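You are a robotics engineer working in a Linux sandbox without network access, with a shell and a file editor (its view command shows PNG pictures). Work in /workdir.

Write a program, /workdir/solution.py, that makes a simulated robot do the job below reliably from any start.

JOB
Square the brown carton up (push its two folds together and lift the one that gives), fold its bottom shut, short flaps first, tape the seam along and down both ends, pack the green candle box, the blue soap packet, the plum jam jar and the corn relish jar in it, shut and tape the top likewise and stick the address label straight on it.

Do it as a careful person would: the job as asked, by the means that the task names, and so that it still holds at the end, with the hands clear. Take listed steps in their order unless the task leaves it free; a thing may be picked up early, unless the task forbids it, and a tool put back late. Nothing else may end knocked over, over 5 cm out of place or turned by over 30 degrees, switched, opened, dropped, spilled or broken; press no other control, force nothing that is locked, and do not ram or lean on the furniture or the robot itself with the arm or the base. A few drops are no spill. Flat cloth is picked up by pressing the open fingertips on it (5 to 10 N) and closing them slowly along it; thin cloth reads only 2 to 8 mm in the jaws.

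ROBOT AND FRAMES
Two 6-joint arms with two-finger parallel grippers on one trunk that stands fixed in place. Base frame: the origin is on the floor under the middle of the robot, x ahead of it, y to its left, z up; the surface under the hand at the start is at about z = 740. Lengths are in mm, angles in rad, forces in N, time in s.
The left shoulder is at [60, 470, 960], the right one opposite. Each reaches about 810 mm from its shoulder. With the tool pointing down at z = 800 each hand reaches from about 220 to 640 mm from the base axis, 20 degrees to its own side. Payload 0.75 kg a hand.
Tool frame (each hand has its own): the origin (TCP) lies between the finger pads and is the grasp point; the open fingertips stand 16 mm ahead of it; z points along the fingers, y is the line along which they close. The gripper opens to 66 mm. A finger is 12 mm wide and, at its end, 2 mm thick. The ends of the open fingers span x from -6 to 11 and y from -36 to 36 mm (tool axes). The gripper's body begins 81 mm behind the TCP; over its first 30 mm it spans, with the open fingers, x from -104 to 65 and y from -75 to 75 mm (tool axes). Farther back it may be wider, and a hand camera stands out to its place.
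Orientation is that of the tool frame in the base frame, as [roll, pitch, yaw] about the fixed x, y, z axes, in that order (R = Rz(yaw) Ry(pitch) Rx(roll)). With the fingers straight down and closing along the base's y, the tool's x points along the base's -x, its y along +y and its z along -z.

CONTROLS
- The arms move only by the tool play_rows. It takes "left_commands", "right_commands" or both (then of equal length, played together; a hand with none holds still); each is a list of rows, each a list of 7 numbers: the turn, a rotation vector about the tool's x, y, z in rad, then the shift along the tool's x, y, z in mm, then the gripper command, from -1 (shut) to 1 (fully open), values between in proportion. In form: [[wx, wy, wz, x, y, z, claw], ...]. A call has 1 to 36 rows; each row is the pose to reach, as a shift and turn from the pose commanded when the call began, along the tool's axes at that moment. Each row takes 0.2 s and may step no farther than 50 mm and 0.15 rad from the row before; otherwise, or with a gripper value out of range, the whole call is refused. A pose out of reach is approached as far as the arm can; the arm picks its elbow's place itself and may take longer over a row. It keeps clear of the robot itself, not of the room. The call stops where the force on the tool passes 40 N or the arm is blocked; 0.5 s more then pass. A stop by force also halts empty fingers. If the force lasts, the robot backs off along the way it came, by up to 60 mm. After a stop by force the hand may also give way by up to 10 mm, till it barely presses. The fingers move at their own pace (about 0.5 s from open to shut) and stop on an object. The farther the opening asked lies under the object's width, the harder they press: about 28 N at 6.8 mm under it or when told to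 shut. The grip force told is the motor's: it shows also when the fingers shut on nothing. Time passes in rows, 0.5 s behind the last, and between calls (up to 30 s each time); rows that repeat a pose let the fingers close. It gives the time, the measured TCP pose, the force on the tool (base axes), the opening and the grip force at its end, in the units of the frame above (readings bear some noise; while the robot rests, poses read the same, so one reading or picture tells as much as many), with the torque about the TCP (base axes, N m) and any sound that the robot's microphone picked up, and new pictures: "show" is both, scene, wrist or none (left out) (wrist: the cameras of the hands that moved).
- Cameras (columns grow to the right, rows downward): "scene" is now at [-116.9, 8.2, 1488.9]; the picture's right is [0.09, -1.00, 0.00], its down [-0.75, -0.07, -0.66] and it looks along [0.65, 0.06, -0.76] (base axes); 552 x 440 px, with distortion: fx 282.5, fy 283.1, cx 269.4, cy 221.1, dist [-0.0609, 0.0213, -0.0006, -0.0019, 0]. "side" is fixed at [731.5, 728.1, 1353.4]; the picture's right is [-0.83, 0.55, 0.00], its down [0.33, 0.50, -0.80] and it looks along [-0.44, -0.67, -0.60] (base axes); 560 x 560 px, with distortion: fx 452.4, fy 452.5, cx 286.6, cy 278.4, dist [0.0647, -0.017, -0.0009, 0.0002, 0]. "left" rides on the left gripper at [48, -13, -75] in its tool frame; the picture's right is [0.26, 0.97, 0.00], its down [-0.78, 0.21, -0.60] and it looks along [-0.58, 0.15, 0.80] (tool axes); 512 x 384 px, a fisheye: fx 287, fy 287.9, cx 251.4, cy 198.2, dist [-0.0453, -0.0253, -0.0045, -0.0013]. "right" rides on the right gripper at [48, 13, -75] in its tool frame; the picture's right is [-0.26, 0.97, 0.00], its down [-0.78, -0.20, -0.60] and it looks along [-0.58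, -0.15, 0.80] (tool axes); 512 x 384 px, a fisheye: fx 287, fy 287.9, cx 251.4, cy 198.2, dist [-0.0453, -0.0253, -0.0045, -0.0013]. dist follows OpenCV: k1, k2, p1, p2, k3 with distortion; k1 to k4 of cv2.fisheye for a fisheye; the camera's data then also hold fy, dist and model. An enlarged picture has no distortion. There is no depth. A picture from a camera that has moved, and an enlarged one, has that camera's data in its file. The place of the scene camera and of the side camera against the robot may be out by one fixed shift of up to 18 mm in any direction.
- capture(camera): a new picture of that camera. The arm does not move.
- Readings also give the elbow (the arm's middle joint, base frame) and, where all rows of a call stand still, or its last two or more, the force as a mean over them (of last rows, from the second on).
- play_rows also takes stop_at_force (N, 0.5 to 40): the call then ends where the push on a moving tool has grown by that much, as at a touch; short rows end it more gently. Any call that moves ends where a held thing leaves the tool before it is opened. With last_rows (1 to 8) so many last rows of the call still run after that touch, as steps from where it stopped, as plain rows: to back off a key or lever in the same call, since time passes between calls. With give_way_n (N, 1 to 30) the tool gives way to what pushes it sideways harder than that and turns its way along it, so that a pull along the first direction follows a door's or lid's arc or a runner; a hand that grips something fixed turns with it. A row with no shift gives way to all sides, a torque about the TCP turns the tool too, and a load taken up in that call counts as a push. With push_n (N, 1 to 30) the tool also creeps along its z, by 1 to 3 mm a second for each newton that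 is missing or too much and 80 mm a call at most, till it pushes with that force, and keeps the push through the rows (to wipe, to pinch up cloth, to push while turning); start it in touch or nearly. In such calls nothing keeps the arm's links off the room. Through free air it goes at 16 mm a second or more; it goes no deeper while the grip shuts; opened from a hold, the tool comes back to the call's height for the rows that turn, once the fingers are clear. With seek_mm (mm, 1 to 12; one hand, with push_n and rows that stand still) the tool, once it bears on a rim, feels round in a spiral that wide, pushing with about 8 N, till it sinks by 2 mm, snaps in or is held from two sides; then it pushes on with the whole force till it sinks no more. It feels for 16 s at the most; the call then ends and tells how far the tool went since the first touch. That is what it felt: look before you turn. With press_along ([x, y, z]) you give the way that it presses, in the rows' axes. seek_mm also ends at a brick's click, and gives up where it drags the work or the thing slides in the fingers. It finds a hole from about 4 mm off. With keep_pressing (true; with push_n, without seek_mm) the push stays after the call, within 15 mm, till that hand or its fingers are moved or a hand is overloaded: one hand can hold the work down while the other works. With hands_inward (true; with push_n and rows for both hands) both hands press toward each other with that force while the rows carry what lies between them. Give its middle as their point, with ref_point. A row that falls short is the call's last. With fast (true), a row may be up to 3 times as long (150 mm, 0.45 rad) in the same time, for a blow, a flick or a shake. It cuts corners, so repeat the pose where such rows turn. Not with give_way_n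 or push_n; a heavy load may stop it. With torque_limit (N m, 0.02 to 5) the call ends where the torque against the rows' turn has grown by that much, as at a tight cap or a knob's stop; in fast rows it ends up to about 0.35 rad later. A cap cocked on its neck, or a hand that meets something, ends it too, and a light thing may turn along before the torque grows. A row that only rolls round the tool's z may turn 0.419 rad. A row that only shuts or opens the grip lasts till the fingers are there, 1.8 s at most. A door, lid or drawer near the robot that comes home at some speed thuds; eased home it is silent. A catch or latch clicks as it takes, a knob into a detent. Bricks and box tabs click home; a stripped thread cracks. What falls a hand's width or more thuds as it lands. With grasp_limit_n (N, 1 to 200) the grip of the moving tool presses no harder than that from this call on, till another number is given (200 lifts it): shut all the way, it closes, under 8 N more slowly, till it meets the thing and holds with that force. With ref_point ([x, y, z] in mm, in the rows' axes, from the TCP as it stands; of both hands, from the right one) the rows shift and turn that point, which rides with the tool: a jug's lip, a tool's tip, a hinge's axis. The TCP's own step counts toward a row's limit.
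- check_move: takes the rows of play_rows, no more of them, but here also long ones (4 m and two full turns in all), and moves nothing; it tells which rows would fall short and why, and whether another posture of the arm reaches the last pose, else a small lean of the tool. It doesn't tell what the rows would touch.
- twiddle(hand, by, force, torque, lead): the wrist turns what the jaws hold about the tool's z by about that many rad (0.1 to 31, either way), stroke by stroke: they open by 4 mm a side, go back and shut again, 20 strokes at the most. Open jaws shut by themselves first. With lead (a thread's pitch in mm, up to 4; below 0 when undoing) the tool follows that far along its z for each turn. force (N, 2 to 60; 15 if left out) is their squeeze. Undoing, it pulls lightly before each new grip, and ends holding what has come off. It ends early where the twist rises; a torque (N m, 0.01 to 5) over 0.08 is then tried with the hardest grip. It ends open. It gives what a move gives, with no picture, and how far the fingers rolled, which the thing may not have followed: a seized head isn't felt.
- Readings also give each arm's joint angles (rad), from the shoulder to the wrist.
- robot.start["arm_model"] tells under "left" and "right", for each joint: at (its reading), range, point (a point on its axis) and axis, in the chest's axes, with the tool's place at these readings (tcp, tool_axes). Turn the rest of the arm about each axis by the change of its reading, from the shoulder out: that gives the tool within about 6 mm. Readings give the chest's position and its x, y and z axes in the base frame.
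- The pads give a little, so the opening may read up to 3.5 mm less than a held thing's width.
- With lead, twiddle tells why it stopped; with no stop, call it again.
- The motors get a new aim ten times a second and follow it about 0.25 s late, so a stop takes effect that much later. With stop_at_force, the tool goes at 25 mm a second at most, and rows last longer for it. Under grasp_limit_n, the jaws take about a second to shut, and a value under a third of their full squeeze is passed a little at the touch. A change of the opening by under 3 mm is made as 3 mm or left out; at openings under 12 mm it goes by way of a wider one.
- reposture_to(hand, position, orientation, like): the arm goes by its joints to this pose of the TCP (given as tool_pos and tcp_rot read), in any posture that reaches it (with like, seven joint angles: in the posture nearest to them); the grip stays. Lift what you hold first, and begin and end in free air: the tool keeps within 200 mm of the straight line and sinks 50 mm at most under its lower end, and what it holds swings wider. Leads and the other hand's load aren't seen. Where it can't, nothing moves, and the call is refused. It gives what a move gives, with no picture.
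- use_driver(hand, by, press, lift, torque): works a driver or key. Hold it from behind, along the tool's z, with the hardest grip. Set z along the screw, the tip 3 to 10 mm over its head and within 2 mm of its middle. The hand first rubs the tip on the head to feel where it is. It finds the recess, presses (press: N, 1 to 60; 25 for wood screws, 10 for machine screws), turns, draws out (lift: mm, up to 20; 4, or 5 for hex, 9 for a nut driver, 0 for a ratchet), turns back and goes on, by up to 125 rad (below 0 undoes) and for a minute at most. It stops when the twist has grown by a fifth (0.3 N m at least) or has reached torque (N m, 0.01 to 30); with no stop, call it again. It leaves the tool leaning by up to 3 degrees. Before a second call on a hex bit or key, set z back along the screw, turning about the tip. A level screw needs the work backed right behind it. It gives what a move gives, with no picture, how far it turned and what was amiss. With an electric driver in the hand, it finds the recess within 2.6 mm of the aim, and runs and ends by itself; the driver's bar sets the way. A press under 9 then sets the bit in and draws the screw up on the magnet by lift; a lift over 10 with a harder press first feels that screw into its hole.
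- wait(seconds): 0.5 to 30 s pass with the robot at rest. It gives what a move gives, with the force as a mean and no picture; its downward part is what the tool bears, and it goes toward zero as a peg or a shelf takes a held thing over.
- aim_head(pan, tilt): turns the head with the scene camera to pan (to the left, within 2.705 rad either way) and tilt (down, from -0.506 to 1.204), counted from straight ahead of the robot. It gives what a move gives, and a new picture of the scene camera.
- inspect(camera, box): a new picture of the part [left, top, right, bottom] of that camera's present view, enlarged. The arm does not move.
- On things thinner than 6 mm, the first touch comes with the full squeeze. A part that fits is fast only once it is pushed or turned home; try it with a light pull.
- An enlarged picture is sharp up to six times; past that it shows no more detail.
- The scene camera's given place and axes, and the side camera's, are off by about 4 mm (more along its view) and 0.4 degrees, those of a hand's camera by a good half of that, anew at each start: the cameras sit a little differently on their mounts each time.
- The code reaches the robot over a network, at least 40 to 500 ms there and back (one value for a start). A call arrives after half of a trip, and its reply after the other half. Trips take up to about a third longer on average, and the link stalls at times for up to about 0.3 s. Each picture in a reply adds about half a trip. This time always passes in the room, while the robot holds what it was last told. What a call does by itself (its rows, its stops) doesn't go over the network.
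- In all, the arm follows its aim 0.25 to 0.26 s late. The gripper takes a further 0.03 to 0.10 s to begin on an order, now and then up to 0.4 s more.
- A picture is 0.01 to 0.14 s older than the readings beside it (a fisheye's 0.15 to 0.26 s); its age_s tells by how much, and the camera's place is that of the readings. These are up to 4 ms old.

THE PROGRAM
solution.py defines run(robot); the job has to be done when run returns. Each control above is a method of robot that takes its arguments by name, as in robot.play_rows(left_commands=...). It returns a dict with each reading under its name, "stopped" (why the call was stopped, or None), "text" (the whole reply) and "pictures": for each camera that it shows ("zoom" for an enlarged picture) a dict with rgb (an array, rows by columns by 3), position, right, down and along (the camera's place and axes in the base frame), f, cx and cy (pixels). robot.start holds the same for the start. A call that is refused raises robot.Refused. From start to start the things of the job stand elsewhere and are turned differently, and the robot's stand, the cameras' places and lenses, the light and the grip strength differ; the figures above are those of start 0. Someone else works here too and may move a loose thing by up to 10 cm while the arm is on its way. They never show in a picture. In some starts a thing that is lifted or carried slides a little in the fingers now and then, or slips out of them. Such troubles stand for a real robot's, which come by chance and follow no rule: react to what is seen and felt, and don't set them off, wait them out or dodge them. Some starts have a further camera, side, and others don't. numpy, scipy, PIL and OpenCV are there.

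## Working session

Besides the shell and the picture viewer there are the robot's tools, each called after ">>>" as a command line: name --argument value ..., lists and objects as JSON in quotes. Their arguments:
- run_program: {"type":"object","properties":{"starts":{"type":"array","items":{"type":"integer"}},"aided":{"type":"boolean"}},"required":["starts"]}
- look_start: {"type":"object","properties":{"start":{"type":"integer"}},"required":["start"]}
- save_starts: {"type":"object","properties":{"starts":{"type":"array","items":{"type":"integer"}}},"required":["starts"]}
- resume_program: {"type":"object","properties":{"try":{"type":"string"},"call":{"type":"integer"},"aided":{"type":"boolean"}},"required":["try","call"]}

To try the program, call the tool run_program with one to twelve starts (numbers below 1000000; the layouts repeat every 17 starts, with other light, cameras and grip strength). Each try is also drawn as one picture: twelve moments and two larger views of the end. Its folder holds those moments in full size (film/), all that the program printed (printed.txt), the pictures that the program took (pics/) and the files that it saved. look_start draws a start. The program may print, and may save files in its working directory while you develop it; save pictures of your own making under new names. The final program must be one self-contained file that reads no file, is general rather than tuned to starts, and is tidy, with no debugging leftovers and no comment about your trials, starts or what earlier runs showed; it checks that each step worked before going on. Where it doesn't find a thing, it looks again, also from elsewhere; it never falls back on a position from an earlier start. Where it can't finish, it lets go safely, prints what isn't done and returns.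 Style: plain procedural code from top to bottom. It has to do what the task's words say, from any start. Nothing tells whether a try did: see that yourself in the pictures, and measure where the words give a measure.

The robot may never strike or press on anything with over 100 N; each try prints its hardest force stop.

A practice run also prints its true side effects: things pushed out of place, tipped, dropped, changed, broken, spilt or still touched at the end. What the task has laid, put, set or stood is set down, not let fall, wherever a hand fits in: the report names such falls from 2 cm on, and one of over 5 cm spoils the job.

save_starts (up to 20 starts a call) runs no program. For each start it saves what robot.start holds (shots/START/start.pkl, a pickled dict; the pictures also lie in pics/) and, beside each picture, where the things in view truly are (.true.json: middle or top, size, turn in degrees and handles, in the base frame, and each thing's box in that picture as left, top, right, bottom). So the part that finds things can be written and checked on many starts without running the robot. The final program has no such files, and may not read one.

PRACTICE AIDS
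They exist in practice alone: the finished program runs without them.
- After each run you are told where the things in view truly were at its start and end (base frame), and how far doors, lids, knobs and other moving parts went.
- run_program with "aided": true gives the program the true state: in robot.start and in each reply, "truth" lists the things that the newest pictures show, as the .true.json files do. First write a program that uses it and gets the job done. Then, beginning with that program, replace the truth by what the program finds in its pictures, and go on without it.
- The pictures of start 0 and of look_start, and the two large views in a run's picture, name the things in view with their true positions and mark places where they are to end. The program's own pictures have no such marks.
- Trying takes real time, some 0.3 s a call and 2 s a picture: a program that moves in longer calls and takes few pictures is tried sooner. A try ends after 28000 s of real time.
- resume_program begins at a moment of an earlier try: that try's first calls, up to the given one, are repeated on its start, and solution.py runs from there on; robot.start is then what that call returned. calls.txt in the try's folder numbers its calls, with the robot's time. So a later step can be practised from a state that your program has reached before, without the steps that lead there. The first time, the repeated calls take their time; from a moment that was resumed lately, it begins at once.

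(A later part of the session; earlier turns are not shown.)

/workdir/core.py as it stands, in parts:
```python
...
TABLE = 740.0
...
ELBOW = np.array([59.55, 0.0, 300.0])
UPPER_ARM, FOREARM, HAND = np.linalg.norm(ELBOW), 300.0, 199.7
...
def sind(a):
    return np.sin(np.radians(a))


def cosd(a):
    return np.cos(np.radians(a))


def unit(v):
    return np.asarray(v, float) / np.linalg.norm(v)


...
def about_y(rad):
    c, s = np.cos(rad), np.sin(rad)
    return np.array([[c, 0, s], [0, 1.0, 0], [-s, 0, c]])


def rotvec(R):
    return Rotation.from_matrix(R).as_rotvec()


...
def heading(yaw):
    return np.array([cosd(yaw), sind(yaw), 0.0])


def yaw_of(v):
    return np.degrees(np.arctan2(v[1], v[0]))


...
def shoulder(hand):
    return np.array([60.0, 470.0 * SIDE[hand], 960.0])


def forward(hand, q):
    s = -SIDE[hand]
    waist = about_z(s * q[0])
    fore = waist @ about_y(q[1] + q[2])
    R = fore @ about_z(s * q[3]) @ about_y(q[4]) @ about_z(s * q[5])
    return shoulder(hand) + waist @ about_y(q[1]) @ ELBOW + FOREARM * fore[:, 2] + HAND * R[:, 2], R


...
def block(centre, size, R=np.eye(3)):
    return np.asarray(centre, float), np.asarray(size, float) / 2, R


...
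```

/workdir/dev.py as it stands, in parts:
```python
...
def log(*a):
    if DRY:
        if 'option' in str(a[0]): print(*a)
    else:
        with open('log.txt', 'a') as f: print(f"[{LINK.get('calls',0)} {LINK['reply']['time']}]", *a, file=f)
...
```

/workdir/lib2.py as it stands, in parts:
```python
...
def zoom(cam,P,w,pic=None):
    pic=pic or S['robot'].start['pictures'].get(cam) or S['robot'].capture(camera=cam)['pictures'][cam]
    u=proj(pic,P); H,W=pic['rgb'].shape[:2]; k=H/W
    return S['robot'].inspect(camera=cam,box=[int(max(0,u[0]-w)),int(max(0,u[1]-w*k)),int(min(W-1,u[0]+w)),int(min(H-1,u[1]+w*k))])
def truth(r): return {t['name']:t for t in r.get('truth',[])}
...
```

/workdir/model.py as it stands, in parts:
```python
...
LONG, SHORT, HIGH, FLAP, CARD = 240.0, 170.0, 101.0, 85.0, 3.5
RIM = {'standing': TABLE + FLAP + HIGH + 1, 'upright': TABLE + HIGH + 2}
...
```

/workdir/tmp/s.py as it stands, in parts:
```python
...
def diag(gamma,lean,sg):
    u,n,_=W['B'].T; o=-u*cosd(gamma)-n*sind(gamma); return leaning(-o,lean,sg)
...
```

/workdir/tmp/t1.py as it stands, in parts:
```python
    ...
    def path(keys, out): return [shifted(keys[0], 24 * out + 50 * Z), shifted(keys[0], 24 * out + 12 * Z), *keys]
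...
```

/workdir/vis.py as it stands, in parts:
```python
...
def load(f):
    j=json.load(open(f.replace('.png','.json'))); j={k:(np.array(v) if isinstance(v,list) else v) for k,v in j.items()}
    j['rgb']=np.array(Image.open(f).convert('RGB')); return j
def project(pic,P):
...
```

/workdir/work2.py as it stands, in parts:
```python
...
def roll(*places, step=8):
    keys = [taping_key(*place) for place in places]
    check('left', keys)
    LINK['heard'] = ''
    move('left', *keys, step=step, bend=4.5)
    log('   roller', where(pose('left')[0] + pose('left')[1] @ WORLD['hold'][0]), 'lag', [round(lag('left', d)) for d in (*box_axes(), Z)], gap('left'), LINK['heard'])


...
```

View /workdir/tmp/m.png

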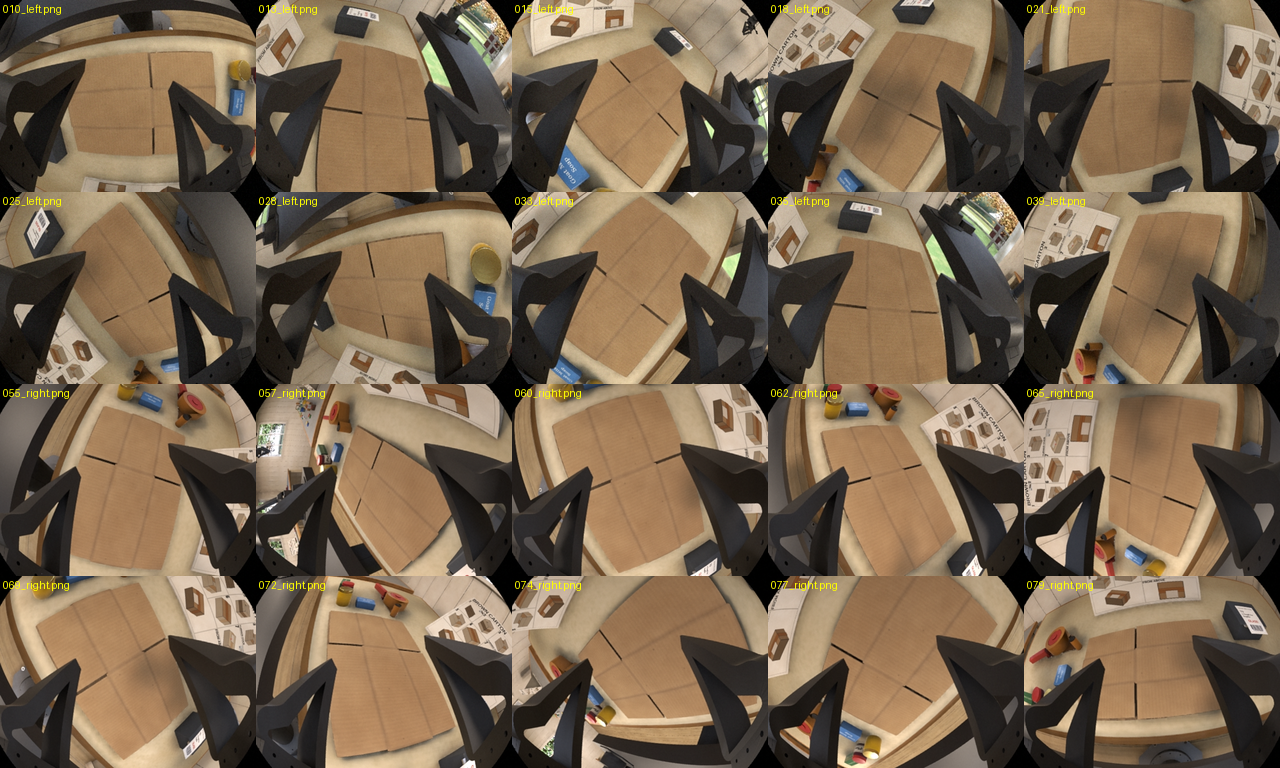

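```bash
cd /workdir && export OMP_NUM_THREADS=1 && cat > tmp/col.py <<'E'
import sys,glob,json,numpy as np,cv2; sys.path.insert(0,'/workdir')
from vis import *
np.set_printoptions(precision=2,suppress=True,linewidth=200)
def samp(pic,P):
    u=project(pic,np.array(P,float)).round().astype(int); ok=(u[:,0]>=0)&(u[:,0]<pic['rgb'].shape[1])&(u[:,1]>=0)&(u[:,1]<pic['rgb'].shape[0]); u=u[ok]
    return np.median(pic['rgb'][u[:,1],u[:,0]].astype(float),0)
def ch(c): c=np.log(c+4); return np.array([c[0]-c[1],c[1]-c[2],c[1]])
for s in range(17):
    T={t['name']:t for f in glob.glob(f'shots/{s}/pics/*.true.json') for t in json.load(open(f))['things']}
    pic=load(f'shots/{s}/pics/000_scene.png'); c=np.array(T['brown carton']['centre']); r=np.random.default_rng(0)
    k=samp(pic,c+r.uniform(-50,50,(60,3))*[1,1,0]+[20,0,8]); t=samp(pic,c+r.uniform(-50,50,(200,3))*[2,2,0]+[50,300,0])
    print(s,t,k,ch(t),ch(k)-ch(t))
ims=[]
for f in ['runs/078_start1/pics/104_zoom.png','runs/080_start1/pics/069_right.png',sorted(glob.glob('runs/075_start5/pics/*zoom.png'))[-6]]:
    im=load(f)['rgb']; L=np.log(cv2.GaussianBlur(im.astype(np.float32),(0,0),0.8)+4)
    a=np.clip((L[...,0]-L[...,1])*400,0,255); b=np.clip((L[...,1]-L[...,2])*300,0,255)
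    row=[im[...,::-1]]+[cv2.applyColorMap(x.astype(np.uint8),cv2.COLORMAP_TURBO) for x in (a,b)]
    ims.append(np.hstack([cv2.resize(x,(440,350)) for x in row]))
cv2.imwrite('tmp/m.png',np.vstack(ims))
E
python3 tmp/col.py
```

```text
0 [129. 110.  86.] [160. 119.  82.] [0.15 0.24 4.74] [0.13 0.12 0.08]
1 [143.5 115.   88.5] [156. 120.  82.] [0.21 0.25 4.78] [0.04 0.11 0.04]
2 [179.5 158.  122.5] [196. 159. 114.] [0.12 0.25 5.09] [0.08 0.08 0.01]
3 [131. 106.  84.] [145. 111.  80.] [0.2  0.22 4.7 ] [0.05 0.09 0.04]
4 [121.5 106.   85.5] [140. 111.  79.] [0.13 0.21 4.7 ] [0.09 0.12 0.04]
5 [110.  88.  70.] [139.  108.   75.5] [0.21 0.22 4.52] [0.03 0.13 0.2 ]
6 [177.  152.5 119.5] [151. 118.  81.] [0.15 0.24 5.05] [ 0.09  0.12 -0.25]
7 [142. 133. 114.] [166. 132.  95.] [0.06 0.15 4.92] [ 0.16  0.17 -0.01]
8 [114. 102.  79.] [145.  110.5  76. ] [0.11 0.24 4.66] [0.16 0.11 0.08]
9 [179. 156. 117.] [156. 118.  81.] [0.13 0.28 5.08] [ 0.14  0.08 -0.27]
10 [169.  147.5 115.5] [145. 109.  77.] [0.13 0.24 5.02] [ 0.14  0.1  -0.29]
11 [140.  126.5 104.5] [155. 121.  85.] [0.1  0.18 4.87] [ 0.14  0.16 -0.04]
12 [103.   94.5  74. ] [144. 106.  72.] [0.08 0.23 4.59] [0.21 0.14 0.11]
13 [92.5 69.  50. ] [138. 106.  73.] [0.28 0.3  4.29] [-0.02  0.06  0.41]
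14 [184.  156.  116.5] [156. 115.  74.] [0.16 0.28 5.08] [ 0.13  0.14 -0.3 ]
15 [144.  125.  100.5] [133.  100.   68.5] [0.14 0.21 4.86] [ 0.14  0.15 -0.22]
16 [124. 110.  88.] [149. 114.  78.] [0.12 0.21 4.74] [0.14 0.15 0.03]
```

View /workdir/tmp/m.png

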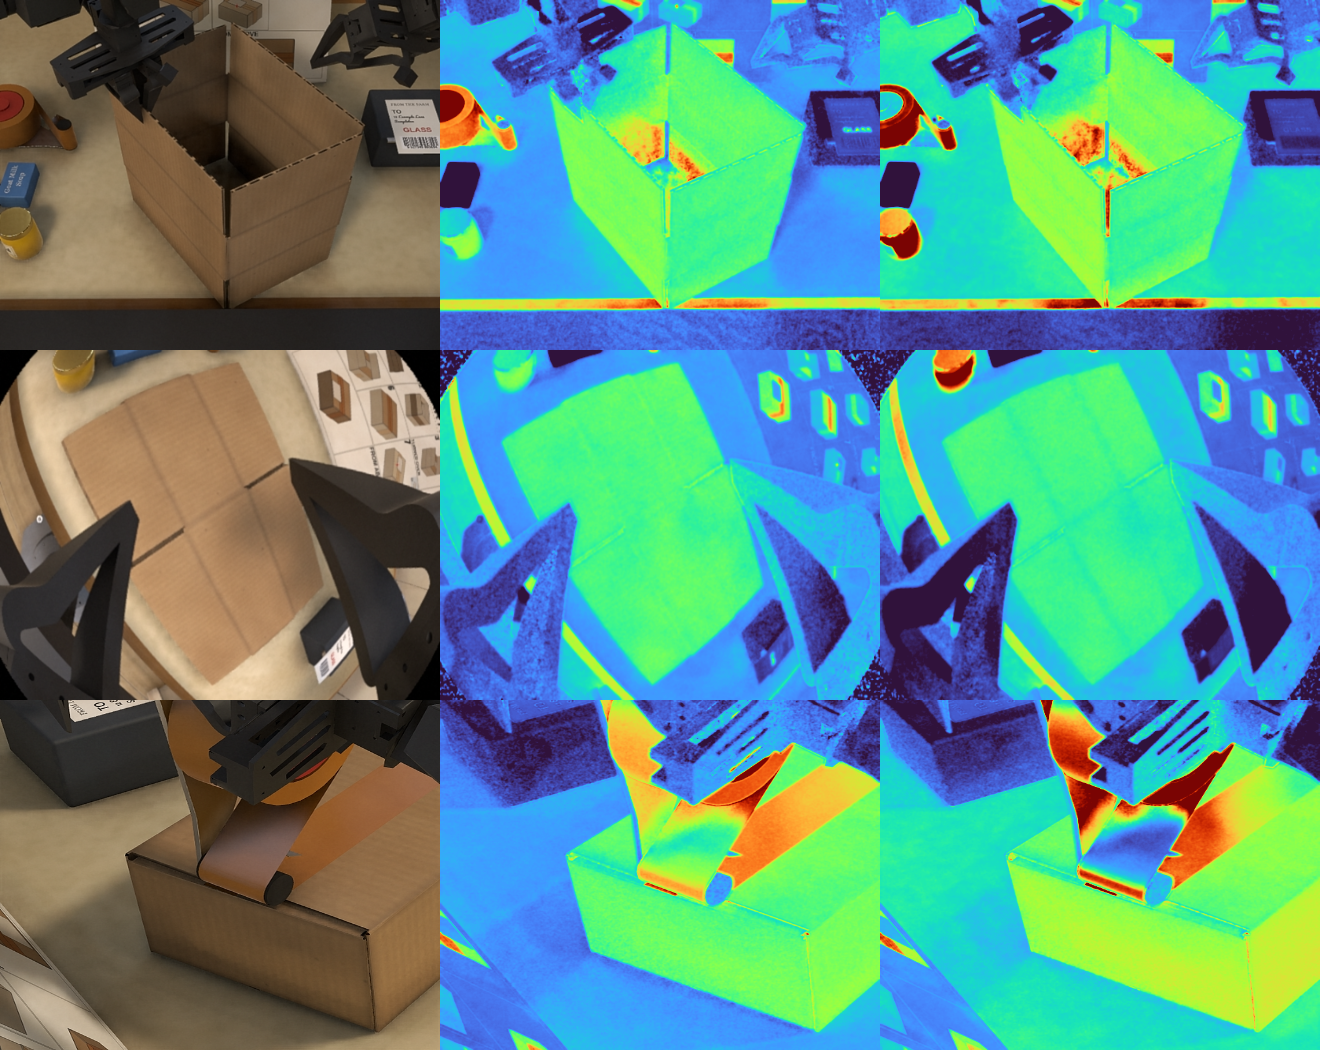

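```bash
cd /workdir && export OMP_NUM_THREADS=1 && cat > sight.py <<'E'


# ------------------------------------------------------------------- seeing
# A thing is modelled as convex parts, each an array of corners, and its outline is fitted to
# an evidence map: 1 where a picture has the thing's colour, -1 where not, 0 where it may be hidden.

def project(picture, points):
    d = (points - picture['position']) @ picture['axes']
    return picture['middle'] + picture['f'] * d[..., :2] / np.maximum(d[..., 2:], 20)


def on_plane(picture, pixels, height):
    flat = (np.asarray(pixels, float) - picture['middle']) / picture['f']
    rays = flat @ picture['axes'][:, :2].T + picture['axes'][:, 2]
    return picture['position'] + rays * (height - picture['position'][2]) / rays[..., 2:]


def develop(raw):
    """Free a picture of distortion and split it into redness, yellowness and brightness."""
    rgb, f, middle = np.asarray(raw['rgb']), raw['f'], np.array([raw['cx'], raw['cy']])
    if raw.get('model') == 'fisheye':
        lens = np.array([[f, 0, middle[0]], [0, raw['fy'], middle[1]], [0, 0, 1.0]])
        f, middle = 260.0, np.array([340.0, 240.0])
        plain = np.array([[f, 0, middle[0]], [0, f, middle[1]], [0, 0, 1.0]])
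        rgb = cv2.fisheye.undistortImage(rgb, lens, np.array(raw['dist'], float), None, plain, (680, 480))
    red, green, blue = cv2.split(np.log(cv2.GaussianBlur(rgb.astype(np.float32), (0, 0), 0.8) + 4))
    return {'position': np.array(raw['position'], float), 'f': f, 'middle': middle,
            'axes': np.c_[raw['right'], raw['down'], raw['along']], 'rgb': rgb,
            'red': red - green, 'yellow': green - blue, 'light': np.maximum(np.maximum(red, green), blue)}


def ramp(value, zero, one):
    return np.clip((value - zero) / (one - zero), 0, 1)


def evidence(picture, likeness):
    """What is dark and unlike the thing may be the robot, in front of it."""
    dark = (picture['light'] < np.log(72)) & (likeness < 0.5)
    dark = cv2.morphologyEx(dark.astype(np.uint8), cv2.MORPH_OPEN, np.ones((5, 5)))
    return ((2 * likeness - 1) * (1 - cv2.dilate(dark, np.ones((5, 5))))).astype(np.float32)


def like_card(picture):
    red = picture['red']
    sample = red[(abs(picture['yellow'] - 0.33) < 0.17) & (abs(red - 0.22) < 0.19) & (picture['light'] > 4)]
    table, card = 0.13, 0.28
    for _ in range(4):
        table, card = (np.median(np.append(sample[abs(sample - c) < 0.06], c)) for c in (table, card))
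    card = max(card, table + 0.09)
    return ramp(red, table + 0.2 * (card - table), card - 0.2 * (card - table))


def sample(image, pixels):
    return cv2.remap(image, pixels.astype(np.float32), None, cv2.INTER_LINEAR)


def outline(picture, parts):
    """Points on the parts' joint outline, as weights on their corners, and its outward normals."""
    hulls, first = [], 0
    for part in parts:
        hulls.append(first + cv2.convexHull(project(picture, part).astype(np.float32), returnPoints=False)[:, 0])
        first += len(part)
    corners = np.vstack(parts)
    pixels = project(picture, corners)
    start, end = np.concatenate(hulls), np.concatenate([np.roll(h, -1) for h in hulls])
    along = pixels[end] - pixels[start]
    length = np.linalg.norm(along, axis=1) + 1e-6
    total = np.cumsum(np.minimum(length, 600))
    marks = np.arange(2, total[-1], 4)
    edge = np.searchsorted(total, marks)
    share = ((total[edge] - marks) / np.minimum(length, 600)[edge])[:, None]
    weights = np.eye(first)[start[edge]] * share + np.eye(first)[end[edge]] * (1 - share)
    normals = (along[:, ::-1] * [1, -1] / length[:, None])[edge]
    free = np.ones(picture['red'].shape, np.float32)
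    for hull in hulls:
        cv2.fillConvexPoly(free, np.round(pixels[hull] * 8).astype(np.int32), 0, shift=3)
    beside = project(picture, weights @ corners)[:, None] + normals[:, None] * [[2.5], [5], [8]]
    outer = sample(free, beside).min(1) > 0.9
    return weights[outer], normals[outer]


def find_edges(signs, pixels, normals, reach):
    """How far along each normal the thing's edge lies, and how clear it is."""
    offsets = np.arange(-reach - 4, reach + 4.1, 0.5)
    sums = np.cumsum(sample(signs, pixels[:, None] + normals[:, None] * offsets[:, None]), 1)
    inside, outside = (sums[:, 8:-8] - sums[:, :-16]) / 8, (sums[:, 16:] - sums[:, 8:-8]) / 8
    clear = np.minimum(inside, -outside)
    best = np.argmax((inside - outside) * (clear > 0.25) - 0.3 * abs(offsets[8:-8]) / reach, 1)
    return offsets[8:-8][best] + 0.25, ramp(clear[np.arange(len(best)), best], 0.25, 0.6)


def fit(picture, signs, model, guess, spread, reaches=(24, 16, 10, 6, 4, 4)):
    """Fit model(x) to the evidence, with x about guess give or take spread.

    Returns x, its inverse covariance and the share of the outline in view that lies on an edge.
    """
    guess, spread = np.array(guess, float), np.array(spread, float)
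    x, certainty, match = guess, np.eye(len(guess)), 0
    for reach in reaches:
        weights, normals = outline(picture, model(x))
        if len(weights) < 8:
            return guess, np.diag(spread**-2), 0
        pixels, *moved = (project(picture, weights @ np.vstack(model(x + d)))
                          for d in (0, *np.diag(spread / 100)))
        slopes = 100 * np.sum((moved - pixels) * normals, -1).T
        miss, clear = find_edges(signs, pixels, normals, reach)
        step = np.zeros(len(x))
        for width in (reach / 2, reach / 3, reach / 5, reach / 5):
            trust = clear / (1 + ((miss - slopes @ step) / width)**2)**2 / 6
            certainty = slopes.T * trust @ slopes + np.eye(len(x))
            step = np.linalg.solve(certainty, slopes.T * trust @ miss + (guess - x) / spread)
        x = x + step * spread
        in_view = abs(sample(signs, pixels[:, None] + normals[:, None] * [[-3], [3]])).min(1) > 0
        match = np.sum(in_view * clear * (abs(miss - slopes @ step) < 2.5)) / (in_view.sum() + 8)
    return x, certainty / np.outer(spread, spread), match


CUBE = np.array([(i, j, k) for i in (0, 1) for j in (0, 1) for k in (0, 1)], float)


def carton_parts(state, x):
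    """x: middle, yaw, the walls' angle, then the folds of the upper and of the lower flaps.

    The flaps are counted front, far, back, near.
    """
    u, wall = heading(x[3]), x[4]
    if state == 'lying':
        frame, height = np.c_[u, -Z, np.cross(Z, u)], CARD + SHORT / 2 * sind(wall)
    else:
        frame, height = np.c_[u, np.cross(Z, u), Z], RIM[state] - TABLE - HIGH / 2
    corners = [LONG / 2 * i * X + SHORT / 2 * j * heading(wall) for i, j in ((-1, 1), (1, 1), (1, -1), (-1, -1))]
    parts = []
    for i, corner in enumerate(corners):
        side = corners[(i + 1) % 4] - corner
        along = unit(side)
        out, inset, crease = np.array([-along[1], along[0], 0]), 1 + 3 * (i % 2), HIGH / 2 + 1 - 4 * (i % 2)
        parts.append(corner - crease * Z + CUBE @ [side, CARD * out, 2 * crease * Z])
        for up, fold in ((Z, x[5 + i]), (-Z, x[9 + i])):
            flap, face = up * cosd(fold) - out * sind(fold), out * cosd(fold) + up * sind(fold)
            parts.append(corner + inset * along + crease * up + CARD / 2 * (out - face)
                         + CUBE @ [side - 2 * inset * along, CARD * face, FLAP * flap])
    return list(np.array(parts) @ frame.T + x[:3] + height * Z)
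E
cat > tmp/S.py <<'E'
"""loads the program's namespace for offline work"""
import sys,glob,json,pickle,numpy as np,cv2; sys.path.insert(0,'/workdir')
np.set_printoptions(precision=1,suppress=True,linewidth=200)
for _f in ['core.py','model.py','sight.py']+sorted(glob.glob('/workdir/look?.py')): exec(compile(open(_f).read(),_f,'exec'))
from vis import load
def draw(pic,parts,im=None,col=(0,255,0)):
    im=pic['rgb'][...,::-1].copy() if im is None else im
    w,n=outline(pic,parts)
    for p in project(pic,w@np.vstack(parts)): cv2.circle(im,tuple(np.round(p*8).astype(int)),6,col,-1,cv2.LINE_AA,3)
    return im
def sheet(ims,cols,w,h,f='/workdir/tmp/m.png'):
    ims=[cv2.resize(i,(w,h),interpolation=cv2.INTER_AREA) for i in ims]; ims+=[ims[0]*0]*(-len(ims)%cols)
    cv2.imwrite(f,np.vstack([np.hstack(ims[i:i+cols]) for i in range(0,len(ims),cols)]))
def unpickle(f):
    f=open(f,'rb')
    while True:
        try: yield pickle.load(f)
        except EOFError: return
E
cat > tmp/cal.py <<'E'
exec(open('tmp/S.py').read()); import time
out=[]; ims=[]
for d in sys.argv[1:]:
    T={t['name']:t for r in unpickle(d+'/truth.pkl') for t in r[2]}; t=T['brown carton']; u=-heading(t['yaw']); m=np.array(t['centre'])-85*u
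    P=carton_parts('lying',np.r_[m[:2],TABLE,yaw_of(u),2.2,np.zeros(8)])
    for hand,raw,q,(p,R),slack,_ in unpickle(d+'/views.pkl'):
        pic=develop(raw); s=evidence(pic,like_card(pic)); t0=time.time()
        model=lambda x:list((np.array(P)-p-x[:3])@Rotation.from_rotvec(np.radians(x[3:])).as_matrix()+p)
        x,H,m=fit(pic,s,model,np.zeros(6),[20,20,20,5,5,5],(40,30,20,12,8,5,4,4))
        print(d[-2:],hand[0],q.round(2),x[:3],x[3:],'tool',R.T@x[:3],R.T@x[3:],round(m,2))
        out.append((d,hand,q,p,R,slack,x,H,m)); ims.append(draw(pic,model(x),draw(pic,P,None,(0,0,255))))
pickle.dump(out,open('tmp/cal.pkl','wb')); sheet(ims[::5][:12],4,340,240); print(time.time()-t0)
E
python3 tmp/cal.py runs/080_start1 runs/080_start3
```

```text
t1 l [0.8 0.7 0.7 0.5 1.9 0.5] [-0.6 -5.3  4.1] [-0.5  0.1  2.3] tool [-0.3 -6.2 -2.7] [ 1.3 -0.7 -1.9] 0.9
t1 l [0.3 0.7 1.4 1.4 1.3 1.1] [2.5 3.6 0.7] [0.3 1.  1.6] tool [-0.3 -1.8 -4. ] [ 1.2 -0.  -1.5] 0.92
t1 l [0.2 0.1 2.4 2.1 0.9 0.8] [-1.6  4.1 -2.5] [0.1 1.9 1.4] tool [-3.4 -1.4 -3.5] [ 1.1 -0.8 -2. ] 0.83
t1 l [ 1.2  0.   2.2  1.2 -0.4  1.4] [1.7 1.7 7.7] [-1.3  1.1  2.4] tool [ 3.3 -6.4 -3.6] [ 1.1 -0.8 -2.6] 0.96
t1 l [ 1.1  0.6  1.3  2.6 -1.4  2.6] [-5.7  5.   4.1] [0.1 1.  2.3] tool [ 5.4 -5.2 -4.4] [ 1.8  0.6 -1.7] 0.93
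t1 l [ 1.2  0.4  1.4 -0.   1.   1.8] [-2.5 -7.6  7.5] [-1.7  0.6  1.9] tool [ 6.8 -7.3 -4.5] [ 1.2  0.7 -2.3] 0.79
t1 l [ 0.5  0.1  2.  -2.5 -1.1  2.7] [-8.5  3.3  5.6] [-0.3  2.5  1.4] tool [ 8.6 -4.8 -4.2] [ 1.5  0.8 -2.3] 0.85
t1 l [ 0.7  0.3  1.7 -2.5 -0.5 -0.8] [-5.1  1.7  1.3] [-0.2  2.7  0.7] tool [-1.9  3.8 -3.5] [-1.3 -1.  -2.2] 0.93
t1 l [ 0.3  0.7  1.4 -1.8 -1.4 -2. ] [-5.7  2.   7.7] [-0.2  2.  -0.5] tool [ 6.7  6.5 -3. ] [-1.   0.5 -1.7] 0.91
t1 l [ 1.4  0.3  2.  -1.6  0.7 -2.1] [-6.8 -5.   2.6] [-1.3  2.3  0.7] tool [ 7.5  2.7 -3.7] [-1.3  0.  -2.4] 0.93
t1 l [ 1.2  0.7  1.  -0.9  1.4 -1.9] [-6.1 -5.5  1.6] [-2.3 -0.4  0.5] tool [-1.5  5.  -6.6] [-1.1  0.3 -2.1] 0.91
t1 l [ 0.5  0.1  2.1  0.3  0.4 -2.7] [-2.8  5.9  3.6] [-1.8 -0.7  1.7] tool [ 0.5 -3.6 -6.5] [-1.2  1.3 -1.9] 0.92
t1 l [ 0.4  0.7  1.1  0.5  1.2 -2.7] [5.  4.4 2.4] [-0.9  0.2  1.5] tool [ 5.6 -1.4 -4. ] [-1.   0.2 -1.4] 0.87
t1 l [ 1.2  0.3  1.7  2.7 -0.7 -0.7] [-3.6  3.4  1.4] [0.2 0.8 2.2] tool [-0.4  3.4 -3.9] [-0.7 -1.  -2.1] 0.9
t1 r [0.8 0.3 1.6 0.8 0.9 1.2] [-2.   8.9 -0.3] [ 0.4 -1.  -2.7] tool [5.7 2.2 6.7] [-2.4 -1.1  1.1] 0.91
t1 r [0.3 0.7 1.2 1.1 1.  2.3] [-1.6  1.7 -8.3] [-0.3  0.1 -2.6] tool [-5.4  3.4  5.8] [-1.6  1.4  1.5] 0.91
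t1 r [ 1.1  0.7  0.9 -0.2  1.   2.7] [0.6 3.9 2. ] [ 3.1  0.6 -0.6] tool [ 4.3  0.9 -0.2] [0.2 2.6 1.8] 0.95
t1 r [ 1.3  0.1  2.2  1.  -0.5  1.6] [2.4 1.  4.3] [ 2.2 -0.3 -1.6] tool [2.5 4.4 0.3] [-2.   0.6  1.8] 0.95
t1 r [ 1.3  0.5  1.2  2.5 -1.6  2.6] [-8.2 -6.7 -2.4] [-0.3  0.5 -1.8] tool [ 2.8 10.4 -0.8] [-1.4  0.8  1.1] 0.91
t1 r [ 1.3  0.8  0.7  2.6 -1.1 -0.1] [-4.6 -8.7 -2.8] [-0.3  1.3 -1.7] tool [-9.1 -3.9 -2.6] [ 0.7 -1.4  1.5] 0.86
t1 r [ 0.7  0.2  2.6  2.5  1.  -0.4] [-1.   3.5 -8.8] [-1.   1.3 -0.7] tool [-4.9 -6.6  4.8] [ 0.5 -1.4  1. ] 0.81
t1 r [ 0.6  0.5  1.6  0.3  0.7 -2.3] [-2.3  6.8 -2.1] [ 1.7 -0.5 -1.8] tool [-5.  -3.7  4.1] [1.7 0.6 1.7] 0.82
t1 r [ 0.9  0.8  0.7 -0.2  1.6 -1.5] [-7.1  4.2 -4.1] [ 2.5 -1.  -0.7] tool [-8.6  2.   2.7] [ 2.4 -1.   1.2] 0.87
t1 r [ 1.5  0.5  1.6 -1.2  1.3 -1.3] [-3.2  1.  -0.6] [2.7 2.3 1.2] tool [-1.8 -1.2 -2.5] [ 2.6 -2.   1.9] 0.95
t1 r [ 0.8  0.1  2.1 -1.9 -0.5 -2.6] [-9.3  7.6 -0.7] [0.9 2.2 0.5] tool [10.2 -3.3  5.4] [0.6 1.9 1.5] 0.86
t1 r [ 0.9  0.4  1.3 -2.7 -1.4 -2.4] [-11.   -3.4  -2.6] [-0.5  1.9 -0.2] tool [10.4 -4.   4. ] [0.3 1.7 1. ] 0.94
t1 r [ 0.4  0.8  0.8 -2.1 -1.5 -1.6] [-13.8  -2.7  -4.3] [-0.1  1.9  0.9] tool [ -2.5 -13.7   4.9] [1.7 0.6 1.1] 0.89
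t1 r [ 0.5  0.2  2.4 -1.4 -1.1  2.7] [-6.8  8.5  3.2] [2.1 1.1 0.6] tool [8.5 1.4 7.3] [-1.3  2.   0.7] 0.9
t3 l [0.9 0.4 1.5 0.8 0.7 1.1] [ 1.7  2.6 -0.1] [ 1.6 -2.4 -2.9] tool [-2.5  0.2 -1.8] [-1.5 -0.9  3.8] 0.93
t3 l [0.6 0.9 0.8 0.9 1.8 0.5] [-0.7  1.9 -5.8] [ 0.5 -2.4 -1.9] tool [-2.   5.1  2.7] [-2.2 -0.7  2. ] 0.82
t3 l [ 0.9  0.1  2.4  2.4  0.6 -0.7] [-7.  -3.   1.3] [ 1.2 -2.4 -2.6] tool [7.6 1.2 0.9] [-1.1  1.   3.5] 0.89
t3 l [ 0.5  0.6  1.3  0.4  1.  -2.2] [-1.2  1.9  1. ] [ 1.4 -1.2 -3.1] tool [-0.1 -1.7 -1.8] [0.9 0.4 3.4] 0.89
t3 l [ 1.4  0.9  0.7 -0.9  1.2 -2.6] [-1.1 -3.2  3.2] [ 2.2 -1.4 -1.3] tool [ 4.1  1.  -1.9] [0.7 0.3 2.9] 0.93
t3 l [ 1.5  0.2  1.9 -1.6  0.7 -1.6] [-6.  -3.5  3.7] [ 1.6 -2.4 -2.2] tool [ 4.8  4.9 -3.8] [-0.5  1.2  3.4] 0.95
t3 l [ 1.5  0.6  1.4 -1.   1.4 -0.3] [-2.  -7.2  8.1] [ 2.1 -1.2 -3.1] tool [-1.6  8.1 -7.4] [-2.1  0.   3.3] 0.9
t3 l [ 0.8  0.4  1.5 -2.5 -0.7 -1.6] [-0.8 -0.  -1.8] [ 1.3 -2.5 -2.6] tool [-0.6  1.3  1.3] [-0.5 -1.1  3.6] 0.95
t3 l [ 0.6  0.8  0.9 -2.2 -1.6 -2.5] [ 5.8  1.4 -6.9] [ 0.7 -1.1 -2. ] tool [-8.7  2.9 -0.1] [-1.9  0.1  1.5] 0.89
t3 l [ 0.6  0.2  2.3 -0.7 -0.8 -2.5] [-6.6 -7.  -3.3] [ 2.2 -2.1 -3.4] tool [-4.4  8.4  3.7] [-2.2 -1.4  3.7] 0.83
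t3 l [ 1.5  0.8  0.8  2.2 -1.6  1.5] [-2.2 -9.4  8.1] [ 2.6 -1.3 -1.9] tool [ 5.9  8.5 -7.2] [0.  1.6 3. ] 0.95
t3 l [ 1.5  0.2  1.9  1.6 -0.7  1.6] [-6.  -5.5  5. ] [ 1.7 -2.4 -2.1] tool [ 7.   5.7 -3.2] [-0.4  1.   3.4] 0.94
t3 l [ 0.9  0.1  2.4 -0.7 -0.6  2.4] [-8.  -3.9  1. ] [ 1.5 -2.5 -2.2] tool [8.7 1.7 1.5] [-1.2  0.5  3.5] 0.89
t3 l [ 0.6  0.6  1.3 -2.6 -1.5  2.4] [-0.2  1.9 -3. ] [-0.4 -1.8 -2.7] tool [2.2 2.  1.9] [-1.1  0.7  3. ] 0.79
t3 r [0.2 0.6 1.4 1.  1.7 0.5] [-1.3 -2.6 -0.9] [-0.7 -0.2 -0.9] tool [ 0.2 -2.9 -1. ] [-0.2 -1.   0.6] 0.83
t3 r [ 0.6 -0.3  2.6  2.4  0.4  0.7] [ 2.8 -1.9  0.4] [ 0.1  1.  -0.1] tool [1.  3.2 0.2] [ 0.2 -0.6  0.8] 0.92
t3 r [ 1.1  0.1  2.2  1.1 -0.5  2. ] [ 0.9 -2.8  1.2] [ 0.6  0.7 -0.8] tool [-0.4  2.9 -1.2] [-0.2 -0.4  1.1] 0.87
t3 r [ 1.2  0.5  1.3  2.4 -1.5  2. ] [-1.1 -3.3  2.3] [ 0.8 -0.3 -0.9] tool [ 2.7  3.  -1.2] [-0.  -0.1  1.2] 0.9
t3 r [0.4 0.1 1.8 0.6 0.8 2.6] [ 4.6  0.3 -2. ] [ 0.6  0.9 -1.4] tool [2.6 3.  3.1] [0.1 0.1 1.8] 0.94
t3 r [ 1.3  0.6  1.4 -0.4  1.1  1.9] [0.8 2.4 4.4] [ 0.9 -0.1 -1.4] tool [-0.7  3.1 -3.9] [-0.4  0.1  1.6] 0.94
t3 r [ 0.1  0.1  2.5 -1.7 -1.3  2.7] [ 1.4  2.8 -0.1] [-0.2  1.  -0.3] tool [-0.8  1.5  2.6] [0.1 0.  1.1] 0.9
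t3 r [ 0.6  0.1  2.1  0.4  0.8 -1. ] [0.  3.  1.5] [-0.1 -0.1 -1.5] tool [-3.3  0.7 -0.4] [ 0.5 -0.1  1.4] 0.78
t3 r [ 0.8  0.5  1.2 -0.3  1.  -2.4] [-2.2 -5.2  0.5] [ 1.3  0.1 -1.6] tool [-1.9  5.  -2. ] [0.4 0.1 2. ] 0.96
t3 r [ 1.3  0.9  0.8 -1.   1.6 -2.1] [-3.  -1.1  1.3] [ 1.5 -0.5 -0.2] tool [-1.4  1.4 -2.8] [0.6 0.4 1.4] 0.93
t3 r [ 1.4  0.2  2.  -1.2  1.2 -1.2] [ 0.5 -2.1  4.3] [ 1.6  0.9 -0.2] tool [ 3.7  2.7 -1.4] [ 0.7 -0.9  1.5] 0.91
t3 r [ 0.6 -0.3  2.6 -0.7 -0.4 -2.4] [ 1.3 -1.3  1.2] [ 0.9  1.4 -0.1] tool [ 1.3  1.7 -0.6] [ 0.6 -0.4  1.5] 0.79
t3 r [ 0.2  0.1  2.  -1.9 -1.2 -2.7] [-0.   2.7  0.2] [-0.1  1.3 -0.8] tool [0.9 1.  2.3] [-0.1 -0.1  1.5] 0.91
t3 r [ 0.4  0.8  0.8 -2.3 -1.5 -1.3] [-0.9 -5.8 -0.9] [-0.2  1.  -0.9] tool [-4.8 -1.2 -3.2] [0.  0.2 1.4] 0.93
0.06146502494812012
```

View /workdir/tmp/m.png

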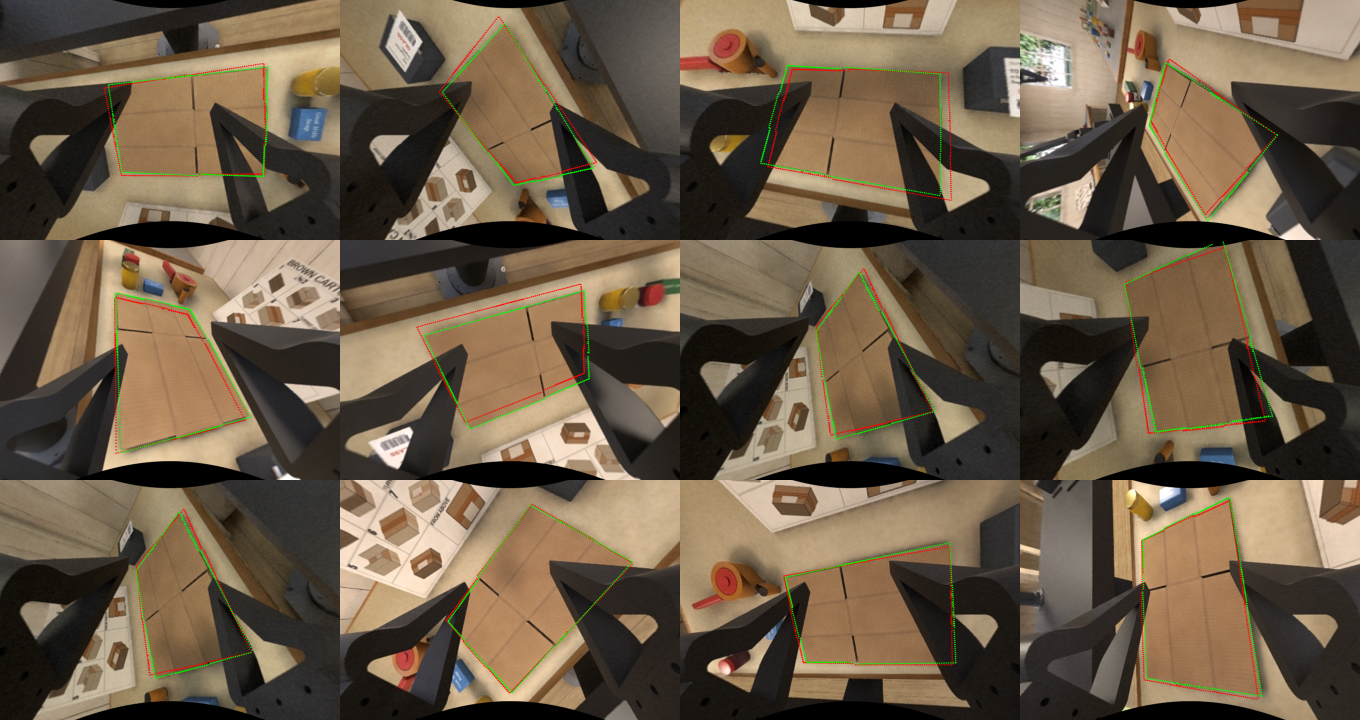

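```bash
cd /workdir && export OMP_NUM_THREADS=1 && cat > tmp/cal2.py <<'E'
exec(open('tmp/S.py').read())
np.set_printoptions(precision=2)
D=pickle.load(open('tmp/cal.pkl','rb'))
def jac(h,q):
    p,R=forward(h,q); return np.array([np.r_[forward(h,q+np.radians(d)/10)[0]-p,np.degrees(rotvec(forward(h,q+np.radians(d)/10)[1]@R.T))]*10 for d in np.eye(6)]).T
def grav(h,q):
    def U(q):
        p,R=forward(h,q); w=p-HAND*R[:,2]; e=shoulder(h)+about_y(q[1])@ELBOW
        return 9.81e-3*(0.75*(p+R@[-15,0,-115])[2]+0.55*w[2]+1.1*e[2])
    return -np.array([U(q+d/1000)-U(q) for d in np.eye(6)])*1000
for extra in ('none','mount','mount+g','mount+sg','mount+slack'):
  print(extra)
  for key in sorted({(d[0],d[1]) for d in D}):
    A=[];b=[];J=[]
    for d,h,q,p,R,slack,x,H,m in D:
        if (d,h)!=key: continue
        j=jac(h,q); cols=[j]; sig=[2]*6
        if 'mount' in extra: cols.append(np.block([[R,0*R],[0*R,R]])); sig+=[2]*3+[.25]*3
        if '+g' in extra: cols.append((j*grav(h,q))[:,1:5]); sig+=[.3,.3,1,1]
        if '+sg' in extra: cols.append((j*np.tanh(grav(h,q)/0.05))[:,3:]); sig+=[1]*3
        if 'slack' in extra: cols.append(j*slack); sig+=[1]*6
        j=np.hstack(cols); L=np.linalg.cholesky(H).T; A.append(L@j); b.append(L@x); J.append((j,x))
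    A=np.vstack(A+[np.diag(1/np.array(sig))]); b=np.concatenate(b+[np.zeros(len(sig))]); c=np.linalg.lstsq(A,b,rcond=None)[0]
    r=np.array([x-j@c for j,x in J]); print('  ',key[0][-1],key[1][0],c[:6],c[6:12],c[12:],'rms',np.sqrt((r**2).mean(0)).round(1),'chi',round(np.sqrt(np.mean((A@c-b)**2)),1))
E
python3 tmp/cal2.py
```

```text
none
   1 l [ 0.16 -0.75  0.68  0.47 -1.31  1.66] [] [] rms [1.9 4.  2.1 0.2 0.4 0.4] chi 4.3
   1 r [ 0.68  0.38 -0.25  0.39 -1.87  0.81] [] [] rms [3.5 4.8 2.7 0.7 0.5 0.9] chi 5.5
   3 l [ 0.5   0.03 -0.1  -1.78  0.05 -2.06] [] [] rms [2.7 2.6 1.9 0.4 0.5 0.4] chi 4.5
   3 r [ 0.04 -0.08  0.07 -0.02 -0.34  0.84] [] [] rms [2.1 3.  1.9 0.4 0.5 0.5] chi 3.8
mount
   1 l [ 0.32 -0.02  0.17  0.28 -1.28  2.39] [ 2.43 -3.73 -3.89  0.12 -0.27 -0.03] [] rms [2.6 2.3 1.2 0.3 0.6 0.3] chi 1.7
   1 r [ 0.83 -0.03  0.07  0.22 -2.01  1.56] [-1.92  1.71  2.62 -0.61 -0.29  0.06] [] rms [2.4 4.5 2.2 0.6 0.6 0.3] chi 2.9
   3 l [ 0.61 -0.06 -0.08 -1.94  0.05 -1.95] [-1.33 -0.13 -1.06 -0.24 -0.3   0.03] [] rms [2.5 2.7 1.6 0.4 0.5 0.3] chi 2.3
   3 r [ 0.06 -0.02 -0.02 -0.07 -0.39  1.21] [-1.57  1.15 -0.99 -0.06 -0.09  0.04] [] rms [2.2 2.6 2.  0.3 0.4 0.3] chi 2.7
mount+g
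   1 l [ 0.32 -0.23  0.06  0.27 -1.28  2.36] [ 2.42 -3.6  -3.57  0.13 -0.28 -0.04] [0.02 0.05 0.15 0.01] rms [2.5 2.3 1.2 0.4 0.5 0.3] chi 1.6
   1 r [ 0.8  -1.13  0.14  0.2  -2.03  1.67] [-2.93  1.34  4.71 -0.59 -0.12  0.03] [0.06 0.1  0.91 0.66] rms [1.9 3.9 2.4 0.6 0.5 0.3] chi 2.0
   3 l [ 0.6  -0.09  0.11 -1.91  0.05 -1.92] [-1.48 -0.48 -1.78 -0.38 -0.28  0.03] [ 0.02 -0.07 -0.18 -0.6 ] rms [2.3 2.8 1.6 0.4 0.5 0.3] chi 2.1
   3 r [ 0.06 -0.24  0.22 -0.06 -0.4   1.2 ] [-1.63  1.02 -0.54 -0.08 -0.09  0.04] [ 0.02 -0.05  0.06  0.24] rms [2.2 2.6 2.  0.3 0.4 0.4] chi 2.6
mount+sg
   1 l [ 0.32  0.01  0.16  0.28 -1.29  2.35] [ 2.28 -3.62 -4.15  0.13 -0.26 -0.03] [-0.03 -0.05  0.15] rms [2.5 2.3 1.2 0.3 0.5 0.3] chi 1.6
   1 r [ 0.78 -0.42  0.31  0.26 -2.02  1.53] [-2.8   1.21  4.26 -0.68 -0.2   0.06] [0.19 0.11 0.01] rms [2.1 4.2 2.5 0.5 0.5 0.3] chi 2.7
   3 l [ 0.63 -0.19 -0.02 -1.98  0.05 -2.13] [-2.3   0.23 -0.72 -0.28 -0.31  0.04] [ 0.02 -0.13  0.37] rms [2.6 2.8 1.6 0.4 0.6 0.3] chi 2.1
   3 r [ 0.06 -0.04 -0.   -0.08 -0.38  1.23] [-1.61  1.17 -0.92 -0.06 -0.07  0.05] [ 0.03 -0.   -0.09] rms [2.2 2.6 2.  0.3 0.4 0.3] chi 2.6
mount+slack
   1 l [ 0.3  -0.11  0.25  0.29 -1.28  2.4 ] [ 2.28 -3.86 -3.61  0.09 -0.28 -0.03] [ 0.04  0.06  0.01  0.01 -0.04 -0.04] rms [2.6 2.3 1.3 0.3 0.6 0.3] chi 1.5
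   1 r [ 0.79  0.12 -0.08  0.21 -2.02  1.63] [-1.72  1.    1.7  -0.62 -0.22  0.03] [ 0.   -0.14 -0.27 -0.12  0.02 -0.18] rms [2.6 4.4 2.2 0.6 0.6 0.3] chi 1.9
   3 l [ 0.64  0.18 -0.27 -1.98  0.04 -1.95] [-0.58 -0.2  -1.87 -0.13 -0.36  0.03] [-0.04 -0.12 -0.16 -0.22 -0.02 -0.09] rms [2.6 2.4 1.4 0.4 0.5 0.2] chi 1.5
   3 r [ 0.22 -0.17  0.05 -0.22 -0.41  1.33] [-1.87  1.43 -0.51 -0.19 -0.25  0.02] [-0.14 -0.03 -0.17 -0.2  -0.18  0.07] rms [2.2 2.4 1.9 0.3 0.4 0.3] chi 1.8
```

```bash
cd /workdir && export OMP_NUM_THREADS=1 && rm exp.py
cat > tmp/col2.py <<'E'
exec(open('tmp/S.py').read())
ims=[]
for f in sys.argv[1:]:
    p=develop(load(f))
    ims+=[p['rgb'][...,::-1]]+[cv2.applyColorMap(np.clip((p[k]+0.3)*140,0,255).astype(np.uint8),cv2.COLORMAP_TURBO) for k in ('red','yellow')]
bar=cv2.applyColorMap(np.tile(np.arange(256,dtype=np.uint8),(14,1)),cv2.COLORMAP_TURBO)
for v in (0,.5,1): bar[:,int((v+.3)*140)]=0
ims[1][:14,:256]=bar
sheet(ims,3,460,366)
E
z() { ls runs/$1/pics/*zoom.png | sed -n $2p; }; python3 tmp/col2.py $(z 080_start1 1) $(z 077_start0 1) $(z 080_start3 2)
```

```text
(no output)
```

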